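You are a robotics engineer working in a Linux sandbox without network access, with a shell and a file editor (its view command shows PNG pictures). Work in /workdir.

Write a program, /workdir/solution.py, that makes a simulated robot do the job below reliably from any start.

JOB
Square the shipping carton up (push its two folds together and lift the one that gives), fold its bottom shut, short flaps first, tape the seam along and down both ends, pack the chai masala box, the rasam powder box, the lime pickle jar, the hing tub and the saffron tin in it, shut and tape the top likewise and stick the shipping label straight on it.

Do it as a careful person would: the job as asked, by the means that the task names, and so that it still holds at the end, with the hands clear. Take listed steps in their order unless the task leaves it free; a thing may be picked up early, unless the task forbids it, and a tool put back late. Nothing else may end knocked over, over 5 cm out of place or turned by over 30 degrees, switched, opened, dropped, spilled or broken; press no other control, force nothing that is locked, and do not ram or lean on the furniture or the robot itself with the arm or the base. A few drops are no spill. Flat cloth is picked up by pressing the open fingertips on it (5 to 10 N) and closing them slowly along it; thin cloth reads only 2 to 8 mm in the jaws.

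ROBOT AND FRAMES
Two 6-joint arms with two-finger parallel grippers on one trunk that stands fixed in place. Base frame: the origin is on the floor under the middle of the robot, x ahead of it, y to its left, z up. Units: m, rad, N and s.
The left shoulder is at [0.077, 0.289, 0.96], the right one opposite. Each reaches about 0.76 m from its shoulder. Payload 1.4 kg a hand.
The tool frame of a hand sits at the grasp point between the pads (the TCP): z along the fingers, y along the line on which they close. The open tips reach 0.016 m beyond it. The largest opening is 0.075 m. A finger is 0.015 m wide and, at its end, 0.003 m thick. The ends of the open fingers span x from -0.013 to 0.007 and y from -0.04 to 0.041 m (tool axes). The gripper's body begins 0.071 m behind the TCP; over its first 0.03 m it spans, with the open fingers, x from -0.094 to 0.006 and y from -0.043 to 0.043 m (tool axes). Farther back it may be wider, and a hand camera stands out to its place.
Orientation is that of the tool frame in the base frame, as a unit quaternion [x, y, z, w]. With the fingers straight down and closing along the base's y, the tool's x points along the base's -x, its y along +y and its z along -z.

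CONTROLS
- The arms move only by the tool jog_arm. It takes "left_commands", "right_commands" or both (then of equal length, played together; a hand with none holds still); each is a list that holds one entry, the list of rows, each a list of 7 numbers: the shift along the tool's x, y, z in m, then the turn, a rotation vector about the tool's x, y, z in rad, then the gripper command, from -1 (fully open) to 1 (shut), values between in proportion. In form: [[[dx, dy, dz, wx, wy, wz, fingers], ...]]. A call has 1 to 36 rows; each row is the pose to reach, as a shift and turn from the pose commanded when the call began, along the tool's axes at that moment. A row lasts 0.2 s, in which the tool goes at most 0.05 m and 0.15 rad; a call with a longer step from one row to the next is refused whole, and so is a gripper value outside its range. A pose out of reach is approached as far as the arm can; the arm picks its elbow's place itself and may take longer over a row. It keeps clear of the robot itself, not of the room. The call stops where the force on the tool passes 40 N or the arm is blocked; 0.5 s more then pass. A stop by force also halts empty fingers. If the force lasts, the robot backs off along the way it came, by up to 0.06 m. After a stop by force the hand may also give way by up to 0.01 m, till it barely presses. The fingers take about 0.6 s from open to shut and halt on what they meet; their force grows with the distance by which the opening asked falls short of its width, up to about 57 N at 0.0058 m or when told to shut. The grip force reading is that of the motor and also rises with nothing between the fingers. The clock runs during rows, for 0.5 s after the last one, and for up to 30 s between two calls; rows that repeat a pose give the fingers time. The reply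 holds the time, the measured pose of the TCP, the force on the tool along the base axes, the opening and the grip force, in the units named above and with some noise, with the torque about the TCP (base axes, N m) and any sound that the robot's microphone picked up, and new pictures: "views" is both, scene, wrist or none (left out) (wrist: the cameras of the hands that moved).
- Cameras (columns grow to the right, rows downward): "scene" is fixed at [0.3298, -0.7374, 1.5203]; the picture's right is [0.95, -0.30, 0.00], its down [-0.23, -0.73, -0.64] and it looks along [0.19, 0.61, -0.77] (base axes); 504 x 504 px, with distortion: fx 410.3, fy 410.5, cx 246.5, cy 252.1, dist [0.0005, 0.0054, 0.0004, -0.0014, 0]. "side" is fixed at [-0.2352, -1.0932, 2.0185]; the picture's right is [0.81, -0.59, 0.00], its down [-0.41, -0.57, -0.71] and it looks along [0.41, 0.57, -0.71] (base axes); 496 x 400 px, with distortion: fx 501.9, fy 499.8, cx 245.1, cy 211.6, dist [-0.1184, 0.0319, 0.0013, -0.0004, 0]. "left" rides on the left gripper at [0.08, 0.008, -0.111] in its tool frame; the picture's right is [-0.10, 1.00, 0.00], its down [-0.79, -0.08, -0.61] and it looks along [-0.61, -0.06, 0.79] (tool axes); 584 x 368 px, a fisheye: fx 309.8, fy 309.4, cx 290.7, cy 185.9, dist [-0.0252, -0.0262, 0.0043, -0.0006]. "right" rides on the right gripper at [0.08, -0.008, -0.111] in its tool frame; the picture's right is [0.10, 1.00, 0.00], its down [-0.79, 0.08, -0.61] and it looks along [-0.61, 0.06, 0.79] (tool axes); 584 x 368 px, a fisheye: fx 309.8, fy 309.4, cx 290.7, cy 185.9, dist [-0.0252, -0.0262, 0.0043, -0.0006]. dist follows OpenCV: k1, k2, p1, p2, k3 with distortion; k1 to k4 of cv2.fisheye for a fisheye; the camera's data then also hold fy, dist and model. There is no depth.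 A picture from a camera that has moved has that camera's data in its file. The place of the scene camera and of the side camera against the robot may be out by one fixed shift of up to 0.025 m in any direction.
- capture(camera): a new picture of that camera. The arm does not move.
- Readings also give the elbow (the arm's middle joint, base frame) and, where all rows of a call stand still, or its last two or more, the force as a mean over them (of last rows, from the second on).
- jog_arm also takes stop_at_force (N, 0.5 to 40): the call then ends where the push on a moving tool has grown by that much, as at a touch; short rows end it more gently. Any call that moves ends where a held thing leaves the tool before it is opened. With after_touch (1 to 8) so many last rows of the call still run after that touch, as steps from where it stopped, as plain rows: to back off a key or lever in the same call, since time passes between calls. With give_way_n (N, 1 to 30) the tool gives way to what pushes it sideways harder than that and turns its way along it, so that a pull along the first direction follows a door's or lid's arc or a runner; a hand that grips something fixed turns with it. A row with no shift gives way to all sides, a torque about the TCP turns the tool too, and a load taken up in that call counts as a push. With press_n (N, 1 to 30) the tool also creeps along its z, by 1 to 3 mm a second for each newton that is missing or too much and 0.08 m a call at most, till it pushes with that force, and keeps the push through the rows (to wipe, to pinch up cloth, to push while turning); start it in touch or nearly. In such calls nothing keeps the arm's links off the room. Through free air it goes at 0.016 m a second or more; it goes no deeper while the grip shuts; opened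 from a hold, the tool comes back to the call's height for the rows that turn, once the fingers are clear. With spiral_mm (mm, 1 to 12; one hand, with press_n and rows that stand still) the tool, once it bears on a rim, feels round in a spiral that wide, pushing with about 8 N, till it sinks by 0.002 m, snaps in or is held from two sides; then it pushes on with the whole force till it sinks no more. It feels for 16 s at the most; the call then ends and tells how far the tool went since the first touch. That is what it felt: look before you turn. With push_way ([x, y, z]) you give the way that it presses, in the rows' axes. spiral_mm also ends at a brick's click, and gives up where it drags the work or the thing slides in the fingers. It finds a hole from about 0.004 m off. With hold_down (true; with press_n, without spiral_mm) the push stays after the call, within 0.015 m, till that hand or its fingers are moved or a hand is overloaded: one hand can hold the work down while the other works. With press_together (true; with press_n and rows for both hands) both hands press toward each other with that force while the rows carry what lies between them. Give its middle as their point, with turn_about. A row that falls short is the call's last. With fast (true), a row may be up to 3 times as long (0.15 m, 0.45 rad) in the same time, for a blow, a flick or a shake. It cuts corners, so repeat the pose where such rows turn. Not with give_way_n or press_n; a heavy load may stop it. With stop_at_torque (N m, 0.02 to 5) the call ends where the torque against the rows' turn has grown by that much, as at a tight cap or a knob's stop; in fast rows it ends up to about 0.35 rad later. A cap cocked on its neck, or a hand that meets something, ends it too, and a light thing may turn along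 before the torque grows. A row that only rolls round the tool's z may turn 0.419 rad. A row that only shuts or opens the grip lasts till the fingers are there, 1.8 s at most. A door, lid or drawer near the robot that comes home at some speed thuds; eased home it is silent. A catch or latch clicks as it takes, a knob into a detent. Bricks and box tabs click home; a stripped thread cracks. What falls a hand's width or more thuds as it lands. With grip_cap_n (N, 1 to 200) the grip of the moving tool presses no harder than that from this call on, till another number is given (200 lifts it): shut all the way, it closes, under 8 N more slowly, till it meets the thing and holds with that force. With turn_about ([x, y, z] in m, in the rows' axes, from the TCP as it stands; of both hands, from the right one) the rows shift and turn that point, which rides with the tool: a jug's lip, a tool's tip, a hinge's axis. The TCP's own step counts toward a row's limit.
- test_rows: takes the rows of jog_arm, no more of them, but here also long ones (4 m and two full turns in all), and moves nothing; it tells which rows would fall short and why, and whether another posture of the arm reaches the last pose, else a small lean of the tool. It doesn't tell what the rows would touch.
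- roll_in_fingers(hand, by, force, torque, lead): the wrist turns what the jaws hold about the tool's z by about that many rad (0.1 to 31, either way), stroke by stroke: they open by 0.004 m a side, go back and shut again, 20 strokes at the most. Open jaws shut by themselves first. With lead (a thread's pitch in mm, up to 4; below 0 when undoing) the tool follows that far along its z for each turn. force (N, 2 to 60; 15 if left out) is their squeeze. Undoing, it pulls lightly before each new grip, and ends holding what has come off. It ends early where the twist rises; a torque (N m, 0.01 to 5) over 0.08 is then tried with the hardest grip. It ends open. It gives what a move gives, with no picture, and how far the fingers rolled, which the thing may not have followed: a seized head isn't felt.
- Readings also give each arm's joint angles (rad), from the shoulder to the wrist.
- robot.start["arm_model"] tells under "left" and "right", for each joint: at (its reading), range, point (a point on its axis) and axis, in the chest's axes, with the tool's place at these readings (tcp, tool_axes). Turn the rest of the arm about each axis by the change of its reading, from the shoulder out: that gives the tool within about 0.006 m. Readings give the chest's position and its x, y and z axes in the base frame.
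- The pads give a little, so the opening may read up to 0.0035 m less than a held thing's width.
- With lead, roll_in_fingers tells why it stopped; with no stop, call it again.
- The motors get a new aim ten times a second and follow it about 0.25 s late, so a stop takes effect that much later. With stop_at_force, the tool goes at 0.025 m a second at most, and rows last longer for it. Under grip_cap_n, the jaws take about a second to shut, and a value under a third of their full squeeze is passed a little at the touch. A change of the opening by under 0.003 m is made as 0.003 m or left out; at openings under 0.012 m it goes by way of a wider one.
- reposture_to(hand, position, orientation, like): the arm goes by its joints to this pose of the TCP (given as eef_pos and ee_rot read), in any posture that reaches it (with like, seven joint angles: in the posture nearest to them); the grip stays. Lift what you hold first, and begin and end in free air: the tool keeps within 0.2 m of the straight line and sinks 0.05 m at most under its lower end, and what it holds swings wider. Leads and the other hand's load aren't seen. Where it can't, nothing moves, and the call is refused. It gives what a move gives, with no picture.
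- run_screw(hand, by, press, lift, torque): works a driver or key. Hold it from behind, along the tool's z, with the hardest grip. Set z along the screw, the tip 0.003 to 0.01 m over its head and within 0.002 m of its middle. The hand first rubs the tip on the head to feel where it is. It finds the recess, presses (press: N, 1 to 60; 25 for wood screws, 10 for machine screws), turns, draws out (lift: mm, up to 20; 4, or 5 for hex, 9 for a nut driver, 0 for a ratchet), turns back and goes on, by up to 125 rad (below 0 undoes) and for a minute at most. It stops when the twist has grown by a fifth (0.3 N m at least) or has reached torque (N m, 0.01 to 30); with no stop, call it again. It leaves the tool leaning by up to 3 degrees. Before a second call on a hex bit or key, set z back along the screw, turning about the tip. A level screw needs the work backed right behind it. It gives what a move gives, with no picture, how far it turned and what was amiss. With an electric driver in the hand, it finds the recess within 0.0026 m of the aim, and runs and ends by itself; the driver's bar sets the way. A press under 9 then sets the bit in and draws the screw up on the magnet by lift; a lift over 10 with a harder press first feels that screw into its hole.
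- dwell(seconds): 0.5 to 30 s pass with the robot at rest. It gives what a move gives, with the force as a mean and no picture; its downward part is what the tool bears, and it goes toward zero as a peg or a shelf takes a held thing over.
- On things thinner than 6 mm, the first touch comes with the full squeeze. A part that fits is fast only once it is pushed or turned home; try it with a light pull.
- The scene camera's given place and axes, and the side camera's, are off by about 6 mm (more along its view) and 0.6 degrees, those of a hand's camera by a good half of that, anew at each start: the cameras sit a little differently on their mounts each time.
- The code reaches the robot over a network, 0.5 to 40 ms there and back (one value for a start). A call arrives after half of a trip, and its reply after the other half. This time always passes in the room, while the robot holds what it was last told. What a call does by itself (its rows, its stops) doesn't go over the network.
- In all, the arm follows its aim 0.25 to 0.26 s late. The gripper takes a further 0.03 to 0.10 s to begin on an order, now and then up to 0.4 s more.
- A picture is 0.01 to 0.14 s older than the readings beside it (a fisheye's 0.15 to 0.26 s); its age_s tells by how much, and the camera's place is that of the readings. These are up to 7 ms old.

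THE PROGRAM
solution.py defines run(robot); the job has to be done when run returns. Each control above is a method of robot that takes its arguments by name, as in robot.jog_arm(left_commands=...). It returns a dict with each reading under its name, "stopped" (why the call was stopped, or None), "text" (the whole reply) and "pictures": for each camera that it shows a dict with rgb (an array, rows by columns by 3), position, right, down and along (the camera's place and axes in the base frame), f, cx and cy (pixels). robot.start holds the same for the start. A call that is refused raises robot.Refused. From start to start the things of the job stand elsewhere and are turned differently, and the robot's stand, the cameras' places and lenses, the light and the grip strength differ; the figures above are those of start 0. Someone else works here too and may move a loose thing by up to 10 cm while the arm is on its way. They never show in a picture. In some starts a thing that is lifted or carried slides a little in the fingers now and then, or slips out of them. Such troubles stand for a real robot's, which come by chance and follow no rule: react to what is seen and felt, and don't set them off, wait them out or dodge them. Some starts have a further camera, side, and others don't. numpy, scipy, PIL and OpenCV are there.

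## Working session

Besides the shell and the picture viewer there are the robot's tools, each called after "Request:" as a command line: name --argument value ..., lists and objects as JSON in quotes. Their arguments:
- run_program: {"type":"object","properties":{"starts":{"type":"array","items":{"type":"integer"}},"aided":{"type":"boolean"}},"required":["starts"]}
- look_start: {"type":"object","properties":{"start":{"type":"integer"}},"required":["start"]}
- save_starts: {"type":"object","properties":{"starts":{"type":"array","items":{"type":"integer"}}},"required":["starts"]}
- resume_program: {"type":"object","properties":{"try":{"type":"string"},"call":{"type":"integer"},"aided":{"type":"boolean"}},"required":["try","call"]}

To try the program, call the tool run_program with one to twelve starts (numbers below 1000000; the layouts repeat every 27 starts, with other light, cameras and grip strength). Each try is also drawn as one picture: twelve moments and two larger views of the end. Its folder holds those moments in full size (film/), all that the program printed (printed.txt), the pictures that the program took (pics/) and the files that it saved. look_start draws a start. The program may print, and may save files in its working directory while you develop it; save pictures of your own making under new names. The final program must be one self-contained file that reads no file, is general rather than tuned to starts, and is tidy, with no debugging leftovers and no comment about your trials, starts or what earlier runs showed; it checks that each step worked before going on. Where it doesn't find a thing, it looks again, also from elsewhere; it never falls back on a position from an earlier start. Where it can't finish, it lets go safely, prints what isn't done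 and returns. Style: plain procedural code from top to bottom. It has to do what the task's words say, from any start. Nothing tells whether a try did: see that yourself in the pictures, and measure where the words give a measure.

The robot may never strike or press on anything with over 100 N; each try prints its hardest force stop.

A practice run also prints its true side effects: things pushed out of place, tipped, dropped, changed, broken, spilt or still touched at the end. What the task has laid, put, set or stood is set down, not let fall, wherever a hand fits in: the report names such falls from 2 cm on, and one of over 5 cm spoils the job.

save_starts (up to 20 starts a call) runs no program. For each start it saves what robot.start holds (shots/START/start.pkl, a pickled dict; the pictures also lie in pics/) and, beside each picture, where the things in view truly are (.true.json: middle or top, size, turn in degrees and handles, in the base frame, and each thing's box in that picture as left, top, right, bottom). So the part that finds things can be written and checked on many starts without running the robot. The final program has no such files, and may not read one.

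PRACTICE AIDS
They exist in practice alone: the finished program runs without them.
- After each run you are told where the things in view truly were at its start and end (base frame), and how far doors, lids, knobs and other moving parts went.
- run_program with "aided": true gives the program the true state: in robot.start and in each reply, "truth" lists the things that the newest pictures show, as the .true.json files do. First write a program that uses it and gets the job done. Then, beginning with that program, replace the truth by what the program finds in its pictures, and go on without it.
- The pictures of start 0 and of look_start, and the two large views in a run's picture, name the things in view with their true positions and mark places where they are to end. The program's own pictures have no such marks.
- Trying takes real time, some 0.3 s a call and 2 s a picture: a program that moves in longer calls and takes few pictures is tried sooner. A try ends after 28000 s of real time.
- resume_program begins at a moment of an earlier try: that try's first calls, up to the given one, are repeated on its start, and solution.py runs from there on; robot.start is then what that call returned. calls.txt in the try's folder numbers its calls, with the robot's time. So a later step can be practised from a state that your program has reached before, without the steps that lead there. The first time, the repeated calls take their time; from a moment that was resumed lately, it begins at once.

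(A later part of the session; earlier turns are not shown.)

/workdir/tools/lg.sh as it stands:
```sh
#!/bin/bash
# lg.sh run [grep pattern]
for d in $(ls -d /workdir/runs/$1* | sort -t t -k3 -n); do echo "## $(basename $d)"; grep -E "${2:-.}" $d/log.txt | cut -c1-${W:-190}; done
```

Request:
run_program --starts '[0,1,37,12,2,3,7,9]' --aided true

```text
start 0: the program ran to its end; ended at 672 s after 380 calls; force stops 0; side effects: none; picture: runs/098_start0/film.png
truly, at the start (base frame, m): chai masala box middle [0.561, 0.283, 0.777], turned 122.0 degrees; shipping carton inside top [0.483, -0.155, 0.828], turned -90.0 degrees; rasam powder box middle [0.375, 0.162, 0.777], turned 132.0 degrees; lime pickle jar middle [0.527, 0.02, 0.775], turned 150.0 degrees; hing tub middle [0.449, 0.174, 0.771], turned 6.0 degrees; saffron tin middle [0.573, 0.16, 0.758], turned -131.0 degrees; shipping label middle [0.653, 0.09, 0.815], turned -90.0 degrees; shipping carton left bottom flap middle [0.438, -0.12, 0.749], turned to 0.0 degrees (shut 90.0, open 0.0); shipping carton front bottom flap middle [0.434, -0.155, 0.742], turned to 0.0 degrees (shut 90.0, open 0.0); shipping carton left wall middle [0.528, -0.12, 0.749], turned to 2.0 degrees (shut 90.0, open 0.0); shipping carton back bottom flap middle [0.434, -0.325, 0.752], turned to 0.0 degrees (shut 90.0, open 0.0); shipping carton right bottom flap middle [0.438, -0.36, 0.745], turned to -0.0 degrees (shut 90.0, open 0.0); label feeder middle [0.679, 0.09, 0.777], turned -90.0 degrees; shipping carton left top flap middle [0.618, -0.12, 0.749], turned to 0.0 degrees (shut 90.0, open 0.0); shipping carton back wall middle [0.528, -0.325, 0.752], turned to 178.0 degrees (shut 90.0,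 open 0.0); shipping carton front top flap middle [0.622, -0.155, 0.742], turned to 0.0 degrees (shut 90.0, open 0.0)
truly, at the end (base frame, m): shipping carton middle [0.379, -0.189, 0.876], turned -47.0 degrees; chai masala box middle [0.561, 0.283, 0.777], turned 122.0 degrees; shipping carton inside top [0.443, -0.13, 0.921], turned -47.0 degrees; rasam powder box middle [0.375, 0.162, 0.777], turned 132.0 degrees; lime pickle jar middle [0.43, 0.285, 0.775], turned 174.0 degrees; hing tub middle [0.449, 0.174, 0.771], turned 6.0 degrees; saffron tin middle [0.573, 0.16, 0.758], turned -131.0 degrees; shipping label middle [0.653, 0.09, 0.815], turned -90.0 degrees; red tape gun middle [0.438, -0.642, 0.769], turned 26.0 degrees; shipping carton left wall middle [0.359, -0.039, 0.876], turned to 90.9 degrees (shut 90.0, open 0.0); shipping carton left bottom flap middle [0.389, -0.07, 0.923], turned to 89.9 degrees (shut 90.0, open 0.0); shipping carton left top flap middle [0.359, -0.039, 0.787], turned to 0.0 degrees (shut 90.0, open 0.0); shipping carton back bottom flap middle [0.473, -0.098, 0.927], turned to 90.2 degrees (shut 90.0, open 0.0); shipping carton front bottom flap middle [0.411, -0.159, 0.927], turned to 89.6 degrees (shut 90.0, open 0.0); shipping carton back wall middle [0.505, -0.069, 0.876], turned to 89.1 degrees (shut 90.0, open 0.0); shipping carton back top flap middle [0.504, -0.07, 0.783], turned to 1.5 degrees (shut 90.0, open 0.0)
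truly, parts that move: shipping carton left bottom flap turns from 90 (shut) to 0 (open) degrees: 0 at the start, 0 to 92.9 on the way, 89.9 at the end; shipping carton front bottom flap turns from 90 (shut) to 0 (open) degrees: 0 at the start, -2.4 to 90.3 on the way, 89.6 at the end; shipping carton left wall turns from 90 (shut) to 0 (open) degrees: 2 at the start, 2 to 99.4 on the way, 90.9 at the end; shipping carton back bottom flap turns from 90 (shut) to 0 (open) degrees: 0 at the start, -16 to 90.3 on the way, 90.2 at the end; shipping carton right bottom flap turns from 90 (shut) to 0 (open) degrees: -0 at the start, -1.8 to 90 on the way, 89.9 at the end; shipping carton left top flap turns from 90 (shut) to 0 (open) degrees: 0 at the start, 0 to 0 on the way, 0 at the end; shipping carton back wall turns from 90 (shut) to 0 (open) degrees: 178 at the start, 45 to 178 on the way, 89.1 at the end; shipping carton front top flap turns from 90 (shut) to 0 (open) degrees: 0 at the start, -0.4 to 10.6 on the way, 0.7 at the end

start 1: the program ran to its end; ended at 526 s after 317 calls; force stops 0; side effects: order carton back bottom is still touched; order carton front bottom is still touched; picture: runs/098_start1/film.png
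truly, at the start (base frame, m): chai masala box middle [0.359, -0.049, 0.777], turned -123.0 degrees; shipping carton inside top [0.501, -0.173, 0.828], turned -92.0 degrees; rasam powder box middle [0.432, 0.228, 0.777], turned 178.0 degrees; lime pickle jar middle [0.512, 0.034, 0.775], turned 79.0 degrees; hing tub middle [0.434, 0.069, 0.771], turned 72.0 degrees; saffron tin middle [0.459, 0.151, 0.758], turned -93.0 degrees; shipping label middle [0.598, 0.054, 0.815], turned -99.0 degrees; shipping carton left bottom flap middle [0.457, -0.137, 0.749], turned to 0.0 degrees (shut 90.0, open 0.0); shipping carton front bottom flap middle [0.452, -0.172, 0.742], turned to 0.0 degrees (shut 90.0, open 0.0); shipping carton back bottom flap middle [0.446, -0.342, 0.752], turned to 0.0 degrees (shut 90.0, open 0.0); shipping carton left wall middle [0.547, -0.14, 0.749], turned to 2.0 degrees (shut 90.0, open 0.0); shipping carton right bottom flap middle [0.449, -0.377, 0.745], turned to -0.0 degrees (shut 90.0, open 0.0); shipping carton back wall middle [0.54, -0.345, 0.752], turned to 178.0 degrees (shut 90.0, open 0.0); label feeder middle [0.623, 0.05, 0.777], turned -99.0 degrees; shipping carton right wall middle [0.539, -0.38, 0.745], turned to 2.0 degrees (shut 90.0, open 0.0); shipping carton left top flap middle [0.637, -0.143, 0.749], turned to 0.0 degrees (shut 90.0, open 0.0)
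truly, at the end (base frame, m): shipping carton middle [0.362, -0.116, 0.876], turned -88.0 degrees; chai masala box middle [0.334, 0.307, 0.777], turned -89.0 degrees; shipping carton inside top [0.449, -0.113, 0.921], turned -88.0 degrees; rasam powder box middle [0.432, 0.228, 0.777], turned 178.0 degrees; lime pickle jar middle [0.535, 0.306, 0.775], turned 78.0 degrees; hing tub middle [0.434, 0.069, 0.771], turned 72.0 degrees; saffron tin middle [0.459, 0.151, 0.758], turned -93.0 degrees; shipping label middle [0.598, 0.054, 0.815], turned -99.0 degrees; shipping carton left bottom flap middle [0.446, -0.037, 0.923], turned to 89.7 degrees (shut 90.0, open 0.0); shipping carton left wall middle [0.446, 0.006, 0.876], turned to 88.5 degrees (shut 90.0, open 0.0); shipping carton front bottom flap middle [0.406, -0.115, 0.927], turned to 90.0 degrees (shut 90.0, open 0.0); shipping carton back bottom flap middle [0.493, -0.116, 0.928], turned to 88.8 degrees (shut 90.0, open 0.0); shipping carton back wall middle [0.536, -0.115, 0.876], turned to 91.5 degrees (shut 90.0, open 0.0); shipping carton left top flap middle [0.446, 0.006, 0.786], turned to -0.1 degrees (shut 90.0, open 0.0); shipping carton right bottom flap middle [0.453, -0.194, 0.923], turned to 89.7 degrees (shut 90.0, open 0.0); shipping carton right wall middle [0.453, -0.237, 0.876], turned to 88.5 degrees (shut 90.0, open 0.0)
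truly, parts that move: shipping carton left bottom flap turns from 90 (shut) to 0 (open) degrees: 0 at the start, 0 to 97.5 on the way, 89.7 at the end; shipping carton front bottom flap turns from 90 (shut) to 0 (open) degrees: 0 at the start, -2.8 to 90 on the way, 90 at the end; shipping carton back bottom flap turns from 90 (shut) to 0 (open) degrees: 0 at the start, -20.2 to 90.3 on the way, 88.8 at the end; shipping carton left wall turns from 90 (shut) to 0 (open) degrees: 2 at the start, 2 to 105.3 on the way, 88.5 at the end; shipping carton right bottom flap turns from 90 (shut) to 0 (open) degrees: -0 at the start, -1.4 to 90 on the way, 89.7 at the end; shipping carton back wall turns from 90 (shut) to 0 (open) degrees: 178 at the start, 45 to 178 on the way, 91.5 at the end; shipping carton right wall turns from 90 (shut) to 0 (open) degrees: 2 at the start, 2 to 135 on the way, 88.5 at the end; shipping carton left top flap turns from 90 (shut) to 0 (open) degrees: 0 at the start, -0.1 to 0 on the way, -0.1 at the end

start 37: the program ran to its end; ended at 981 s after 549 calls; force stops 0; side effects: none; picture: runs/098_start37/film.png
truly, at the start (base frame, m): shipping carton middle [0.461, -0.184, 0.742], turned -97.0 degrees; chai masala box middle [0.31, -0.04, 0.777], turned -100.0 degrees; shipping carton inside top [0.417, -0.179, 0.828], turned -97.0 degrees; rasam powder box middle [0.37, 0.296, 0.777], turned 147.0 degrees; lime pickle jar middle [0.373, 0.054, 0.775], turned -50.0 degrees; hing tub middle [0.345, 0.139, 0.771], turned 12.0 degrees; saffron tin middle [0.602, 0.187, 0.758], turned 177.0 degrees; shipping label middle [0.525, 0.056, 0.815], turned -78.0 degrees; shipping carton left bottom flap middle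 [0.377, -0.138, 0.749], turned to 0.0 degrees (shut 90.0, open 0.0); shipping carton front bottom flap middle [0.368, -0.172, 0.742], turned to 0.0 degrees (shut 90.0, open 0.0); shipping carton back bottom flap middle [0.346, -0.341, 0.752], turned to 0.0 degrees (shut 90.0, open 0.0); shipping carton left wall middle [0.466, -0.15, 0.749], turned to 2.0 degrees (shut 90.0, open 0.0); shipping carton right bottom flap middle [0.346, -0.376, 0.745], turned to -0.0 degrees (shut 90.0, open 0.0); label feeder middle [0.55, 0.062, 0.777], turned -78.0 degrees; shipping carton back wall middle [0.439, -0.353, 0.752], turned to 178.0 degrees (shut 90.0, open 0.0); shipping carton right wall middle [0.435, -0.388, 0.745], turned to 2.0 degrees (shut 90.0, open 0.0)
truly, at the end (base frame, m): shipping carton middle [0.465, -0.115, 0.792], turned -57.0 degrees; shipping label middle [0.424, -0.142, 0.845], turned -148.0 degrees; shipping carton back top flap middle [0.357, -0.188, 0.843], turned to 89.9 degrees (shut 90.0, open 0.0); shipping carton back wall middle [0.32, -0.212, 0.792], turned to 90.7 degrees (shut 90.0, open 0.0); shipping carton right top flap middle [0.435, -0.229, 0.839], turned to 89.9 degrees (shut 90.0, open 0.0); shipping carton left top flap middle [0.35, -0.097, 0.839], turned to 89.9 degrees (shut 90.0, open 0.0); shipping carton left wall middle [0.326, -0.061, 0.792], turned to 89.3 degrees (shut 90.0, open 0.0); shipping carton right wall middle [0.459, -0.265, 0.792], turned to 89.3 degrees (shut 90.0, open 0.0); shipping carton front top flap middle [0.429, -0.139, 0.843], turned to 90.1 degrees (shut 90.0, open 0.0); shipping carton back bottom flap middle [0.357, -0.188, 0.742], turned to 90.0 degrees (shut 90.0, open 0.0); shipping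 carton left bottom flap middle [0.35, -0.097, 0.745], turned to 89.7 degrees (shut 90.0, open 0.0); label feeder middle [0.55, 0.062, 0.777], turned -78.0 degrees
truly, parts that move: shipping carton left bottom flap turns from 90 (shut) to 0 (open) degrees: 0 at the start, 0 to 93.6 on the way, 89.7 at the end; shipping carton front bottom flap turns from 90 (shut) to 0 (open) degrees: 0 at the start, -1.5 to 90.3 on the way, 90 at the end; shipping carton back bottom flap turns from 90 (shut) to 0 (open) degrees: 0 at the start, -7.1 to 90.3 on the way, 90 at the end; shipping carton left wall turns from 90 (shut) to 0 (open) degrees: 2 at the start, 2 to 101.2 on the way, 89.3 at the end; shipping carton right bottom flap turns from 90 (shut) to 0 (open) degrees: -0 at the start, -0.4 to 98.7 on the way, 89.7 at the end; shipping carton back wall turns from 90 (shut) to 0 (open) degrees: 178 at the start, 45 to 178 on the way, 90.7 at the end; shipping carton right wall turns from 90 (shut) to 0 (open) degrees: 2 at the start, 2 to 135 on the way, 89.3 at the end; shipping carton left top flap turns from 90 (shut) to 0 (open) degrees: 0 at the start, -1.5 to 95.8 on the way, 89.9 at the end

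start 12: the program ran to its end; ended at 229 s after 129 calls; force stops 1, the hardest at 40 N; side effects: none; picture: runs/098_start12/film.png
truly, at the start (base frame, m): shipping carton middle [0.428, -0.069, 0.742], turned -5.0 degrees; chai masala box middle [0.397, 0.291, 0.777], turned -160.0 degrees; shipping carton inside top [0.424, -0.114, 0.828], turned -5.0 degrees; rasam powder box middle [0.491, 0.314, 0.777], turned -160.0 degrees; lime pickle jar middle [0.429, 0.172, 0.775], turned 31.0 degrees; hing tub middle [0.342, 0.116, 0.771], turned 124.0 degrees; saffron tin middle [0.598, 0.316, 0.758], turned 6.0 degrees; shipping label middle [0.655, 0.145, 0.815], turned -75.0 degrees; shipping carton left wall middle [0.393, -0.066, 0.749], turned to 2.0 degrees (shut 90.0, open 0.0); shipping carton left bottom flap middle [0.385, -0.156, 0.749], turned to 0.0 degrees (shut 90.0, open 0.0); shipping carton left top flap middle [0.401, 0.023, 0.749], turned to 0.0 degrees (shut 90.0, open 0.0); shipping carton front bottom flap middle [0.42, -0.163, 0.742], turned to 0.0 degrees (shut 90.0, open 0.0); shipping carton front top flap middle [0.437, 0.024, 0.742], turned to 0.0 degrees (shut 90.0, open 0.0); shipping carton back wall middle [0.598, -0.085, 0.752], turned to 178.0 degrees (shut 90.0, open 0.0); shipping carton back bottom flap middle [0.589, -0.178, 0.752], turned to 0.0 degrees (shut 90.0, open 0.0); shipping carton back top flap middle [0.606, 0.009, 0.752], turned to 0.0 degrees (shut 90.0, open 0.0)
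truly, at the end (base frame, m): shipping carton middle [0.433, -0.154, 0.742], turned 101.0 degrees; chai masala box middle [0.397, 0.291, 0.777], turned -160.0 degrees; shipping carton inside top [0.477, -0.146, 0.828], turned 101.0 degrees; rasam powder box middle [0.491, 0.314, 0.777], turned -160.0 degrees; lime pickle jar middle [0.43, 0.191, 0.775], turned 30.0 degrees; hing tub middle [0.527, 0.221, 0.771], turned 144.0 degrees; saffron tin middle [0.598, 0.316, 0.758], turned 6.0 degrees; shipping label middle [0.655, 0.145, 0.815], turned -75.0 degrees; shipping carton back top flap middle [0.31, -0.011, 0.791], turned to 0.4 degrees (shut 90.0, open 0.0); shipping carton right top flap middle [0.306, 0.027, 0.765], turned to 0.3 degrees (shut 90.0, open 0.0); shipping carton back wall middle [0.402, 0.007, 0.791], turned to 164.4 degrees (shut 90.0, open 0.0); shipping carton right wall middle [0.395, 0.045, 0.765], turned to 15.6 degrees (shut 90.0, open 0.0); shipping carton front top flap middle [0.341, -0.172, 0.742], turned to 0.3 degrees (shut 90.0, open 0.0); shipping carton left top flap middle [0.353, -0.209, 0.769], turned to -0.6 degrees (shut 90.0, open 0.0); shipping carton left wall middle [0.441, -0.192, 0.768], turned to 15.6 degrees (shut 90.0, open 0.0); shipping carton back bottom flap middle [0.494, 0.025, 0.791], turned to -0.2 degrees (shut 90.0, open 0.0)
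truly, parts that move: shipping carton left wall turns from 90 (shut) to 0 (open) degrees: 2 at the start, 2 to 60.1 on the way, 15.6 at the end; shipping carton left bottom flap turns from 90 (shut) to 0 (open) degrees: 0 at the start, 0 to 0.1 on the way, 0.1 at the end; shipping carton left top flap turns from 90 (shut) to 0 (open) degrees: 0 at the start, -0.9 to 0 on the way, -0.6 at the end; shipping carton front bottom flap turns from 90 (shut) to 0 (open) degrees: 0 at the start, 0 to 0.1 on the way, 0.1 at the end; shipping carton front top flap turns from 90 (shut) to 0 (open) degrees: 0 at the start, 0 to 1.2 on the way, 0.3 at the end; shipping carton back wall turns from 90 (shut) to 0 (open) degrees: 178 at the start, 119.9 to 178 on the way, 164.4 at the end; shipping carton back bottom flap turns from 90 (shut) to 0 (open) degrees: 0 at the start, -0.6 to 0.4 on the way, -0.2 at the end; shipping carton back top flap turns from 90 (shut) to 0 (open) degrees: 0 at the start, -0.1 to 0.4 on the way, 0.4 at the end

start 2: the program ran to its end; ended at 187 s after 141 calls; force stops 1, the hardest at 40 N; side effects: none; picture: runs/098_start2/film.png
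truly, at the start (base frame, m): chai masala box middle [0.431, 0.084, 0.777], turned 36.0 degrees; shipping carton inside top [0.474, -0.122, 0.828], turned -86.0 degrees; rasam powder box middle [0.422, 0.261, 0.777], turned 152.0 degrees; lime pickle jar middle [0.55, 0.096, 0.775], turned -81.0 degrees; hing tub middle [0.406, 0.172, 0.771], turned -52.0 degrees; saffron tin middle [0.601, 0.257, 0.758], turned 115.0 degrees; shipping label middle [0.686, 0.109, 0.815], turned -65.0 degrees; shipping carton left bottom flap middle [0.427, -0.091, 0.749], turned to 0.0 degrees (shut 90.0, open 0.0); shipping carton front bottom flap middle [0.425, -0.126, 0.742], turned to 0.0 degrees (shut 90.0, open 0.0); shipping carton left wall middle [0.516, -0.084, 0.749], turned to 2.0 degrees (shut 90.0, open 0.0); shipping carton back bottom flap middle [0.438, -0.295, 0.752], turned to 0.0 degrees (shut 90.0, open 0.0); shipping carton back wall middle [0.531, -0.289, 0.752], turned to 178.0 degrees (shut 90.0, open 0.0); shipping carton left top flap middle [0.606, -0.078, 0.749], turned to 0.0 degrees (shut 90.0, open 0.0); shipping carton front top flap middle [0.612, -0.112, 0.742], turned to 0.0 degrees (shut 90.0, open 0.0)
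truly, at the end (base frame, m): shipping carton middle [0.519, -0.119, 0.742], turned -86.0 degrees; chai masala box middle [0.427, 0.091, 0.757], turned -38.0 degrees; shipping carton inside top [0.474, -0.122, 0.828], turned -86.0 degrees; rasam powder box middle [0.422, 0.261, 0.777], turned 152.0 degrees; lime pickle jar middle [0.55, 0.096, 0.775], turned -81.0 degrees; hing tub middle [0.406, 0.172, 0.771], turned -52.0 degrees; saffron tin middle [0.601, 0.257, 0.758], turned 115.0 degrees; shipping label middle [0.686, 0.109, 0.815], turned -65.0 degrees; label feeder middle [0.71, 0.119, 0.777], turned -65.0 degrees; shipping carton back bottom flap middle [0.438, -0.295, 0.752], turned to 0.0 degrees (shut 90.0, open 0.0); shipping carton right bottom flap middle [0.444, -0.33, 0.745], turned to -0.0 degrees (shut 90.0, open 0.0); shipping carton left wall middle [0.516, -0.084, 0.749], turned to 2.0 degrees (shut 90.0, open 0.0); shipping carton left bottom flap middle [0.427, -0.091, 0.749], turned to 0.0 degrees (shut 90.0, open 0.0); shipping carton left top flap middle [0.606, -0.078, 0.749], turned to 0.0 degrees (shut 90.0, open 0.0); shipping carton front bottom flap middle [0.425, -0.126, 0.742], turned to 0.0 degrees (shut 90.0, open 0.0); shipping carton back wall middle [0.531, -0.289, 0.752], turned to 178.0 degrees (shut 90.0, open 0.0)
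truly, parts that move: shipping carton left bottom flap turns from 90 (shut) to 0 (open) degrees: 0 at the start, 0 to 0 on the way, 0 at the end; shipping carton front bottom flap turns from 90 (shut) to 0 (open) degrees: 0 at the start, 0 to 0 on the way, 0 at the end; shipping carton left wall turns from 90 (shut) to 0 (open) degrees: 2 at the start, 2 to 2 on the way, 2 at the end; shipping carton back bottom flap turns from 90 (shut) to 0 (open) degrees: 0 at the start, 0 to 0 on the way, 0 at the end; shipping carton back wall turns from 90 (shut) to 0 (open) degrees: 178 at the start, 178 to 178 on the way, 178 at the end; shipping carton left top flap turns from 90 (shut) to 0 (open) degrees: 0 at the start, 0 to 0 on the way, 0 at the end; shipping carton front top flap turns from 90 (shut) to 0 (open) degrees: 0 at the start, 0 to 0 on the way, 0 at the end; shipping carton back top flap turns from 90 (shut) to 0 (open) degrees: 0 at the start, 0 to 0 on the way, 0 at the end

start 3: the program ran to its end; ended at 659 s after 417 calls; force stops 0; side effects: order carton is still touched; order carton left bottom is still touched; order carton front bottom is still touched; picture: runs/098_start3/film.png
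truly, at the start (base frame, m): chai masala box middle [0.334, 0.049, 0.777], turned 88.0 degrees; shipping carton inside top [0.414, -0.167, 0.828], turned -99.0 degrees; rasam powder box middle [0.356, 0.278, 0.777], turned 25.0 degrees; lime pickle jar middle [0.361, 0.151, 0.775], turned 40.0 degrees; hing tub middle [0.518, 0.263, 0.771], turned 82.0 degrees; saffron tin middle [0.453, 0.038, 0.758], turned -131.0 degrees; shipping label middle [0.573, 0.09, 0.815], turned -110.0 degrees; shipping carton left bottom flap middle [0.375, -0.125, 0.749], turned to 0.0 degrees (shut 90.0, open 0.0); shipping carton front bottom flap middle [0.365, -0.159, 0.742], turned to 0.0 degrees (shut 90.0, open 0.0); shipping carton left wall middle [0.464, -0.139, 0.749], turned to 2.0 degrees (shut 90.0, open 0.0); shipping carton back bottom flap middle [0.338, -0.326, 0.752], turned to 0.0 degrees (shut 90.0, open 0.0); shipping carton right bottom flap middle [0.336, -0.362, 0.745], turned to -0.0 degrees (shut 90.0, open 0.0); shipping carton back wall middle [0.431, -0.342, 0.752], turned to 178.0 degrees (shut 90.0, open 0.0); shipping carton left top flap middle [0.553, -0.154, 0.749], turned to 0.0 degrees (shut 90.0, open 0.0); shipping carton front top flap middle [0.551, -0.189, 0.742], turned to 0.0 degrees (shut 90.0, open 0.0); shipping carton right wall middle [0.425, -0.376, 0.745], turned to 2.0 degrees (shut 90.0, open 0.0)
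truly, at the end (base frame, m): shipping carton middle [0.411, -0.137, 0.876], turned -89.0 degrees; chai masala box middle [0.483, 0.176, 0.777], turned 75.0 degrees; shipping carton inside top [0.498, -0.136, 0.921], turned -89.0 degrees; rasam powder box middle [0.356, 0.278, 0.777], turned 25.0 degrees; lime pickle jar middle [0.361, 0.151, 0.775], turned 40.0 degrees; hing tub middle [0.518, 0.263, 0.771], turned 82.0 degrees; saffron tin middle [0.62, 0.296, 0.758], turned -161.0 degrees; shipping label middle [0.573, 0.09, 0.815], turned -110.0 degrees; shipping carton left bottom flap middle [0.496, -0.058, 0.918], turned to 96.0 degrees (shut 90.0, open 0.0); shipping carton left wall middle [0.496, -0.015, 0.876], turned to 89.4 degrees (shut 90.0, open 0.0); shipping carton front bottom flap middle [0.422, -0.137, 0.968], turned to 15.1 degrees (shut 90.0, open 0.0); red tape gun middle [0.423, -0.644, 0.769], turned 25.0 degrees; shipping carton back bottom flap middle [0.551, -0.137, 0.953], turned to 52.0 degrees (shut 90.0, open 0.0); shipping carton left top flap middle [0.496, -0.015, 0.786], turned to 0.0 degrees (shut 90.0, open 0.0); shipping carton back wall middle [0.585, -0.136, 0.876], turned to 90.6 degrees (shut 90.0, open 0.0); shipping carton right bottom flap middle [0.499, -0.215, 0.924], turned to 87.9 degrees (shut 90.0, open 0.0)
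truly, parts that move: shipping carton left bottom flap turns from 90 (shut) to 0 (open) degrees: 0 at the start, 0 to 98.8 on the way, 96 at the end; shipping carton front bottom flap turns from 90 (shut) to 0 (open) degrees: 0 at the start, -2.8 to 31.5 on the way, 15.1 at the end; shipping carton left wall turns from 90 (shut) to 0 (open) degrees: 2 at the start, 2 to 99.1 on the way, 89.4 at the end; shipping carton back bottom flap turns from 90 (shut) to 0 (open) degrees: 0 at the start, -10.5 to 90.3 on the way, 52 at the end; shipping carton right bottom flap turns from 90 (shut) to 0 (open) degrees: -0 at the start, -1.5 to 90 on the way, 87.9 at the end; shipping carton back wall turns from 90 (shut) to 0 (open) degrees: 178 at the start, 45 to 178 on the way, 90.6 at the end; shipping carton left top flap turns from 90 (shut) to 0 (open) degrees: 0 at the start, 0 to 0.1 on the way, 0 at the end; shipping carton front top flap turns from 90 (shut) to 0 (open) degrees: 0 at the start, -6.4 to 11.7 on the way, -6.4 at the end

start 7: the program ran to its end; ended at 119 s after 79 calls; force stops 0; side effects: none; picture: runs/098_start7/film.png
truly, at the start (base frame, m): shipping carton middle [0.444, -0.203, 0.742], turned -92.0 degrees; chai masala box middle [0.361, 0.018, 0.777], turned -180.0 degrees; shipping carton inside top [0.399, -0.201, 0.828], turned -92.0 degrees; rasam powder box middle [0.565, 0.204, 0.777], turned -45.0 degrees; lime pickle jar middle [0.416, 0.086, 0.775], turned -152.0 degrees; hing tub middle [0.394, 0.248, 0.771], turned -164.0 degrees; saffron tin middle [0.404, 0.173, 0.758], turned 109.0 degrees; shipping label middle [0.627, 0.043, 0.815], turned -64.0 degrees; shipping carton left bottom flap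 middle [0.355, -0.165, 0.749], turned to 0.0 degrees (shut 90.0, open 0.0); shipping carton front bottom flap middle [0.35, -0.2, 0.742], turned to 0.0 degrees (shut 90.0, open 0.0); shipping carton left wall middle [0.445, -0.168, 0.749], turned to 2.0 degrees (shut 90.0, open 0.0); shipping carton back bottom flap middle [0.344, -0.369, 0.752], turned to 0.0 degrees (shut 90.0, open 0.0); shipping carton left top flap middle [0.535, -0.171, 0.749], turned to 0.0 degrees (shut 90.0, open 0.0); shipping carton front top flap middle [0.538, -0.206, 0.742], turned to 0.0 degrees (shut 90.0, open 0.0); shipping carton back wall middle [0.438, -0.373, 0.752], turned to 178.0 degrees (shut 90.0, open 0.0); shipping carton right bottom flap middle [0.347, -0.405, 0.745], turned to -0.0 degrees (shut 90.0, open 0.0)
truly, at the end (base frame, m): shipping carton middle [0.444, -0.203, 0.742], turned -92.0 degrees; chai masala box middle [0.361, 0.018, 0.777], turned -180.0 degrees; shipping carton inside top [0.399, -0.201, 0.828], turned -92.0 degrees; rasam powder box middle [0.565, 0.204, 0.777], turned -45.0 degrees; lime pickle jar middle [0.416, 0.086, 0.775], turned -152.0 degrees; hing tub middle [0.394, 0.248, 0.771], turned -164.0 degrees; saffron tin middle [0.404, 0.173, 0.758], turned 109.0 degrees; shipping label middle [0.627, 0.043, 0.815], turned -64.0 degrees; red tape gun middle [0.414, -0.655, 0.769], turned 24.0 degrees; shipping carton left bottom flap middle [0.355, -0.165, 0.749], turned to 0.0 degrees (shut 90.0, open 0.0); shipping carton left wall middle [0.445, -0.168, 0.749], turned to 2.0 degrees (shut 90.0, open 0.0); shipping carton front bottom flap middle [0.35, -0.2, 0.742], turned to 0.0 degrees (shut 90.0, open 0.0); shipping carton left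 top flap middle [0.535, -0.171, 0.749], turned to 0.0 degrees (shut 90.0, open 0.0); label feeder middle [0.65, 0.055, 0.777], turned -64.0 degrees; shipping carton front top flap middle [0.538, -0.206, 0.742], turned to 0.0 degrees (shut 90.0, open 0.0); shipping carton right bottom flap middle [0.347, -0.405, 0.745], turned to -0.0 degrees (shut 90.0, open 0.0)
truly, parts that move: shipping carton left bottom flap turns from 90 (shut) to 0 (open) degrees: 0 at the start, 0 to 0 on the way, 0 at the end; shipping carton front bottom flap turns from 90 (shut) to 0 (open) degrees: 0 at the start, 0 to 0 on the way, 0 at the end; shipping carton left wall turns from 90 (shut) to 0 (open) degrees: 2 at the start, 2 to 2 on the way, 2 at the end; shipping carton back bottom flap turns from 90 (shut) to 0 (open) degrees: 0 at the start, 0 to 0 on the way, 0 at the end; shipping carton left top flap turns from 90 (shut) to 0 (open) degrees: 0 at the start, 0 to 0 on the way, 0 at the end; shipping carton front top flap turns from 90 (shut) to 0 (open) degrees: 0 at the start, 0 to 0 on the way, 0 at the end; shipping carton back wall turns from 90 (shut) to 0 (open) degrees: 178 at the start, 178 to 178 on the way, 178 at the end; shipping carton right bottom flap turns from 90 (shut) to 0 (open) degrees: -0 at the start, -0 to -0 on the way, -0 at the end

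start 9: the program ran to its end; ended at 828 s after 471 calls; force stops 0; side effects: order carton right top is still touched; order hing was dropped, not set down; picture: runs/098_start9/film.png
truly, at the start (base frame, m): shipping carton middle [0.444, -0.203, 0.742], turned -81.0 degrees; chai masala box middle [0.415, 0.176, 0.777], turned -118.0 degrees; shipping carton inside top [0.4, -0.21, 0.828], turned -81.0 degrees; rasam powder box middle [0.482, 0.268, 0.777], turned 103.0 degrees; lime pickle jar middle [0.45, 0.008, 0.775], turned -152.0 degrees; hing tub middle [0.437, 0.089, 0.771], turned -23.0 degrees; saffron tin middle [0.366, 0.254, 0.758], turned 80.0 degrees; shipping label middle [0.623, 0.09, 0.815], turned -62.0 degrees; shipping carton left bottom flap middle [0.35, -0.182, 0.749], turned to 0.0 degrees (shut 90.0, open 0.0); shipping carton front bottom flap middle [0.351, -0.217, 0.742], turned to 0.0 degrees (shut 90.0, open 0.0); shipping carton left wall middle [0.439, -0.168, 0.749], turned to 2.0 degrees (shut 90.0, open 0.0); shipping carton back bottom flap middle [0.377, -0.385, 0.752], turned to 0.0 degrees (shut 90.0, open 0.0); shipping carton left top flap middle [0.528, -0.155, 0.749], turned to 0.0 degrees (shut 90.0, open 0.0); shipping carton front top flap middle [0.537, -0.189, 0.742], turned to 0.0 degrees (shut 90.0, open 0.0); shipping carton back wall middle [0.47, -0.371, 0.752], turned to 178.0 degrees (shut 90.0, open 0.0); shipping carton right bottom flap middle [0.386, -0.419, 0.745], turned to -0.0 degrees (shut 90.0, open 0.0)
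truly, at the end (base frame, m): shipping carton middle [0.535, -0.013, 0.915], turned -76.0 degrees; chai masala box middle [0.326, -0.079, 0.768], turned -25.0 degrees; rasam powder box middle [0.462, -0.003, 0.954], turned 103.0 degrees; lime pickle jar middle [0.543, -0.104, 0.952], turned -167.0 degrees; hing tub middle [0.467, -0.471, 0.76], turned 168.0 degrees; saffron tin middle [0.511, -0.306, 0.758], turned -54.0 degrees; shipping label middle [0.633, 0.096, 0.815], turned -72.0 degrees; shipping carton right wall middle [0.564, -0.13, 0.828], turned to 91.0 degrees (shut 90.0, open 0.0); shipping carton right top flap middle [0.477, -0.15, 0.829], turned to 2.7 degrees (shut 90.0, open 0.0); shipping carton front top flap middle [0.444, -0.037, 0.914], turned to 1.7 degrees (shut 90.0, open 0.0); shipping carton front bottom flap middle [0.584, -0.001, 0.872], turned to 89.4 degrees (shut 90.0, open 0.0); shipping carton back bottom flap middle [0.584, 0.003, 0.785], turned to 89.0 degrees (shut 90.0, open 0.0); shipping carton back wall middle [0.534, -0.01, 0.742], turned to 89.0 degrees (shut 90.0, open 0.0); shipping carton back top flap middle [0.443, -0.033, 0.743], turned to 1.1 degrees (shut 90.0, open 0.0); carton leaflet middle [0.773, -0.232, 0.873], turned -83.0 degrees; shipping carton left top flap middle [0.417, 0.083, 0.828], turned to 1.4 degrees (shut 90.0, open 0.0)
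truly, parts that move: shipping carton left bottom flap turns from 90 (shut) to 0 (open) degrees: 0 at the start, 0 to 92.5 on the way, 89.7 at the end; shipping carton front bottom flap turns from 90 (shut) to 0 (open) degrees: 0 at the start, -3.3 to 90.3 on the way, 89.4 at the end; shipping carton left wall turns from 90 (shut) to 0 (open) degrees: 2 at the start, 2 to 102.1 on the way, 91.1 at the end; shipping carton back bottom flap turns from 90 (shut) to 0 (open) degrees: 0 at the start, -14.4 to 90.3 on the way, 89 at the end; shipping carton left top flap turns from 90 (shut) to 0 (open) degrees: 0 at the start, 0 to 1.5 on the way, 1.4 at the end; shipping carton front top flap turns from 90 (shut) to 0 (open) degrees: 0 at the start, -0.4 to 13.3 on the way, 1.7 at the end; shipping carton back wall turns from 90 (shut) to 0 (open) degrees: 178 at the start, 45 to 178 on the way, 89 at the end; shipping carton right bottom flap turns from 90 (shut) to 0 (open) degrees: -0 at the start, -2.5 to 90 on the way, 89.7 at the end
```

```bash
cd /workdir; tools/lg.sh 098 'TROUBLE|CRASH|== ckpt|stopped|thud|route' | cut -c1-220 | head -150
```

```text
## 098_start0
[61 96s] == ckpt 1 call 61 15:40:00 cpu 6
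[114 184s] == ckpt 2 call 114 15:41:55 cpu 9
[124 207s] == ckpt 3 call 124 15:42:30 cpu 9
[182 328s] == ckpt 4 call 182 15:45:40 cpu 11
[380 672s] TROUBLE the tape is not down all along
## 098_start1
[82 120s] == ckpt 1 call 82 15:40:29 cpu 6
[121 186s] == ckpt 2 call 121 15:42:03 cpu 8
[131 210s] == ckpt 3 call 131 15:42:36 cpu 9
[189 331s] == ckpt 4 call 189 15:45:48 cpu 11
[317 526s] TROUBLE the tape gun could not be picked up
## 098_start2
[43 73s] == ckpt 1 call 43 15:40:02 cpu 6
[56 86s]    >> stopped in row 2 (left hand): the force on the tool passed its limit at 40 N (the readings are from after the stop); the commanded [-0.7, 1.1, 3.2] [0.1, 0.3, 0.3]
[141 187s] TROUBLE the chai masala box could not be picked up
## 098_start3
[98 150s] == ckpt 1 call 98 15:41:41 cpu 8
[185 278s] == ckpt 2 call 185 15:44:27 cpu 12
[195 301s] == ckpt 3 call 195 15:44:57 cpu 12
[253 417s] == ckpt 4 call 253 15:46:59 cpu 15
[417 659s] TROUBLE the tape gun lies out of reach
## 098_start7
[79 119s] TROUBLE the chai masala box could not be picked up
## 098_start9
[63 98s] == ckpt 1 call 63 15:40:32 cpu 6
[120 181s] == ckpt 2 call 120 15:42:22 cpu 9
[130 205s] == ckpt 3 call 130 15:42:51 cpu 9
[187 324s] == ckpt 4 call 187 15:45:54 cpu 11
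[275 487s] == ckpt 5 call 275 15:48:50 cpu 13
[293 529s] == ckpt 6 call 293 15:49:28 cpu 14
[308 552s]    >> stopped in row 15 (left hand): the arm was blocked (hand on something outside); the commanded pose is now the measured one [-1.5, -0.1, 6.1] [-0.2, -1.1, -0.7]
[309 558s]    >> stopped in row 27 (left hand): the arm was blocked (hand on something outside); the commanded pose is now the measured one [-1.9, 1.5, 5.4] [0.0, -1.4, 0.6]
[331 595s]    >> stopped in row 15 (left hand): the arm was blocked (hand on something outside); the commanded pose is now the measured one [-8.2, 8.7, -2.6] [-0.3, 0.1, -0.4]
[332 604s]    >> stopped in row 36 (left hand): the arm was blocked; the commanded pose is now the measured one [-7.3, 9.5, -2.6] [0.2, 0.1, -0.2]
[333 604s]    >> heard: thud, thud
[351 634s]    >> stopped in row 15 (left hand): the arm was blocked; the commanded pose is now the measured one [-4.0, 4.0, -2.4] [0.5, 1.7, 0.2]
[352 641s]    >> stopped in row 33 (left hand): the arm was blocked; the commanded pose is now the measured one [-3.0, 1.6, 1.6] [0.1, 2.0, -0.3]
[403 712s]    >> stopped in row 14 (left hand): the arm was blocked; the commanded pose is now the measured one [-2.0, 0.3, 0.7] [0.3, 1.3, 0.2]
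[404 717s]    >> stopped in row 24 (left hand): the arm was blocked; the commanded pose is now the measured one [-1.8, 0.0, 3.5] [0.3, -0.5, 0.0]
[424 744s]    >> heard: thud
[425 745s]    >> stopped in row 3 (left hand): the arm was blocked; the commanded pose is now the measured one [-2.2, 2.0, 6.2] [-0.7, 0.3, -0.4]
[427 751s]    >> stopped in row 20 (left hand): the arm was blocked; the commanded pose is now the measured one [-1.4, 2.1, 6.4] [0.4, -0.7, -0.5]
[432 756s] == ckpt 7 call 432 15:53:05 cpu 20
[440 773s]    >> stopped in row 15 (right hand): the arm was blocked (hand on something outside); the commanded pose is now the measured one [0.9, 4.5, 0.6] [3.1, 0.8, -0.8]
[444 780s]    >> stopped in row 18 (right hand): the arm was blocked (hand on something outside); the commanded pose is now the measured one [0.4, 4.5, 1.7] [1.2, -2.3, -1.4]
[446 785s]    >> stopped in row 15 (right hand): the arm was blocked (hand on something outside); the commanded pose is now the measured one [-0.5, 5.0, 2.5] [3.0, -3.4, 0.3]
[471 827s] TROUBLE the far flap could not be taken
## 098_start12
[54 110s] == ckpt 1 call 54 15:40:21 cpu 6
[67 132s]    >> stopped in row 7 (left hand): the force on the tool passed its limit at 40 N (the readings are from after the stop); the commanded [1.4, -2.3, 0.4] [3.0, -0.4, 0.2]
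[127 224s] == ckpt 2 call 127 15:42:53 cpu 10
[128 229s] CRASH Traceback (most recent call last):
## 098_start37
[63 100s] == ckpt 1 call 63 15:40:37 cpu 6
[102 166s] == ckpt 2 call 102 15:42:05 cpu 9
[105 174s]    >> stopped in row 6 (right hand): the held thing left the tool; the commanded pose is now the measured one [-0.8, 0.1, 0.2] [-0.2, 1.0, -0.1]
[112 188s] == ckpt 3 call 112 15:42:35 cpu 9
[168 308s] == ckpt 4 call 168 15:45:37 cpu 11
[239 440s] == ckpt 5 call 239 15:48:07 cpu 13
[266 502s] == ckpt 6 call 266 15:49:00 cpu 15
[377 660s] == ckpt 7 call 377 15:51:20 cpu 19
[423 751s] == ckpt 8 call 423 15:53:00 cpu 20
[496 885s] == ckpt 9 call 496 15:58:01 cpu 22
[532 952s] == ckpt 10 call 532 16:12:52 cpu 24
[549 980s] == ckpt 11 call 549 16:13:39 cpu 24
```

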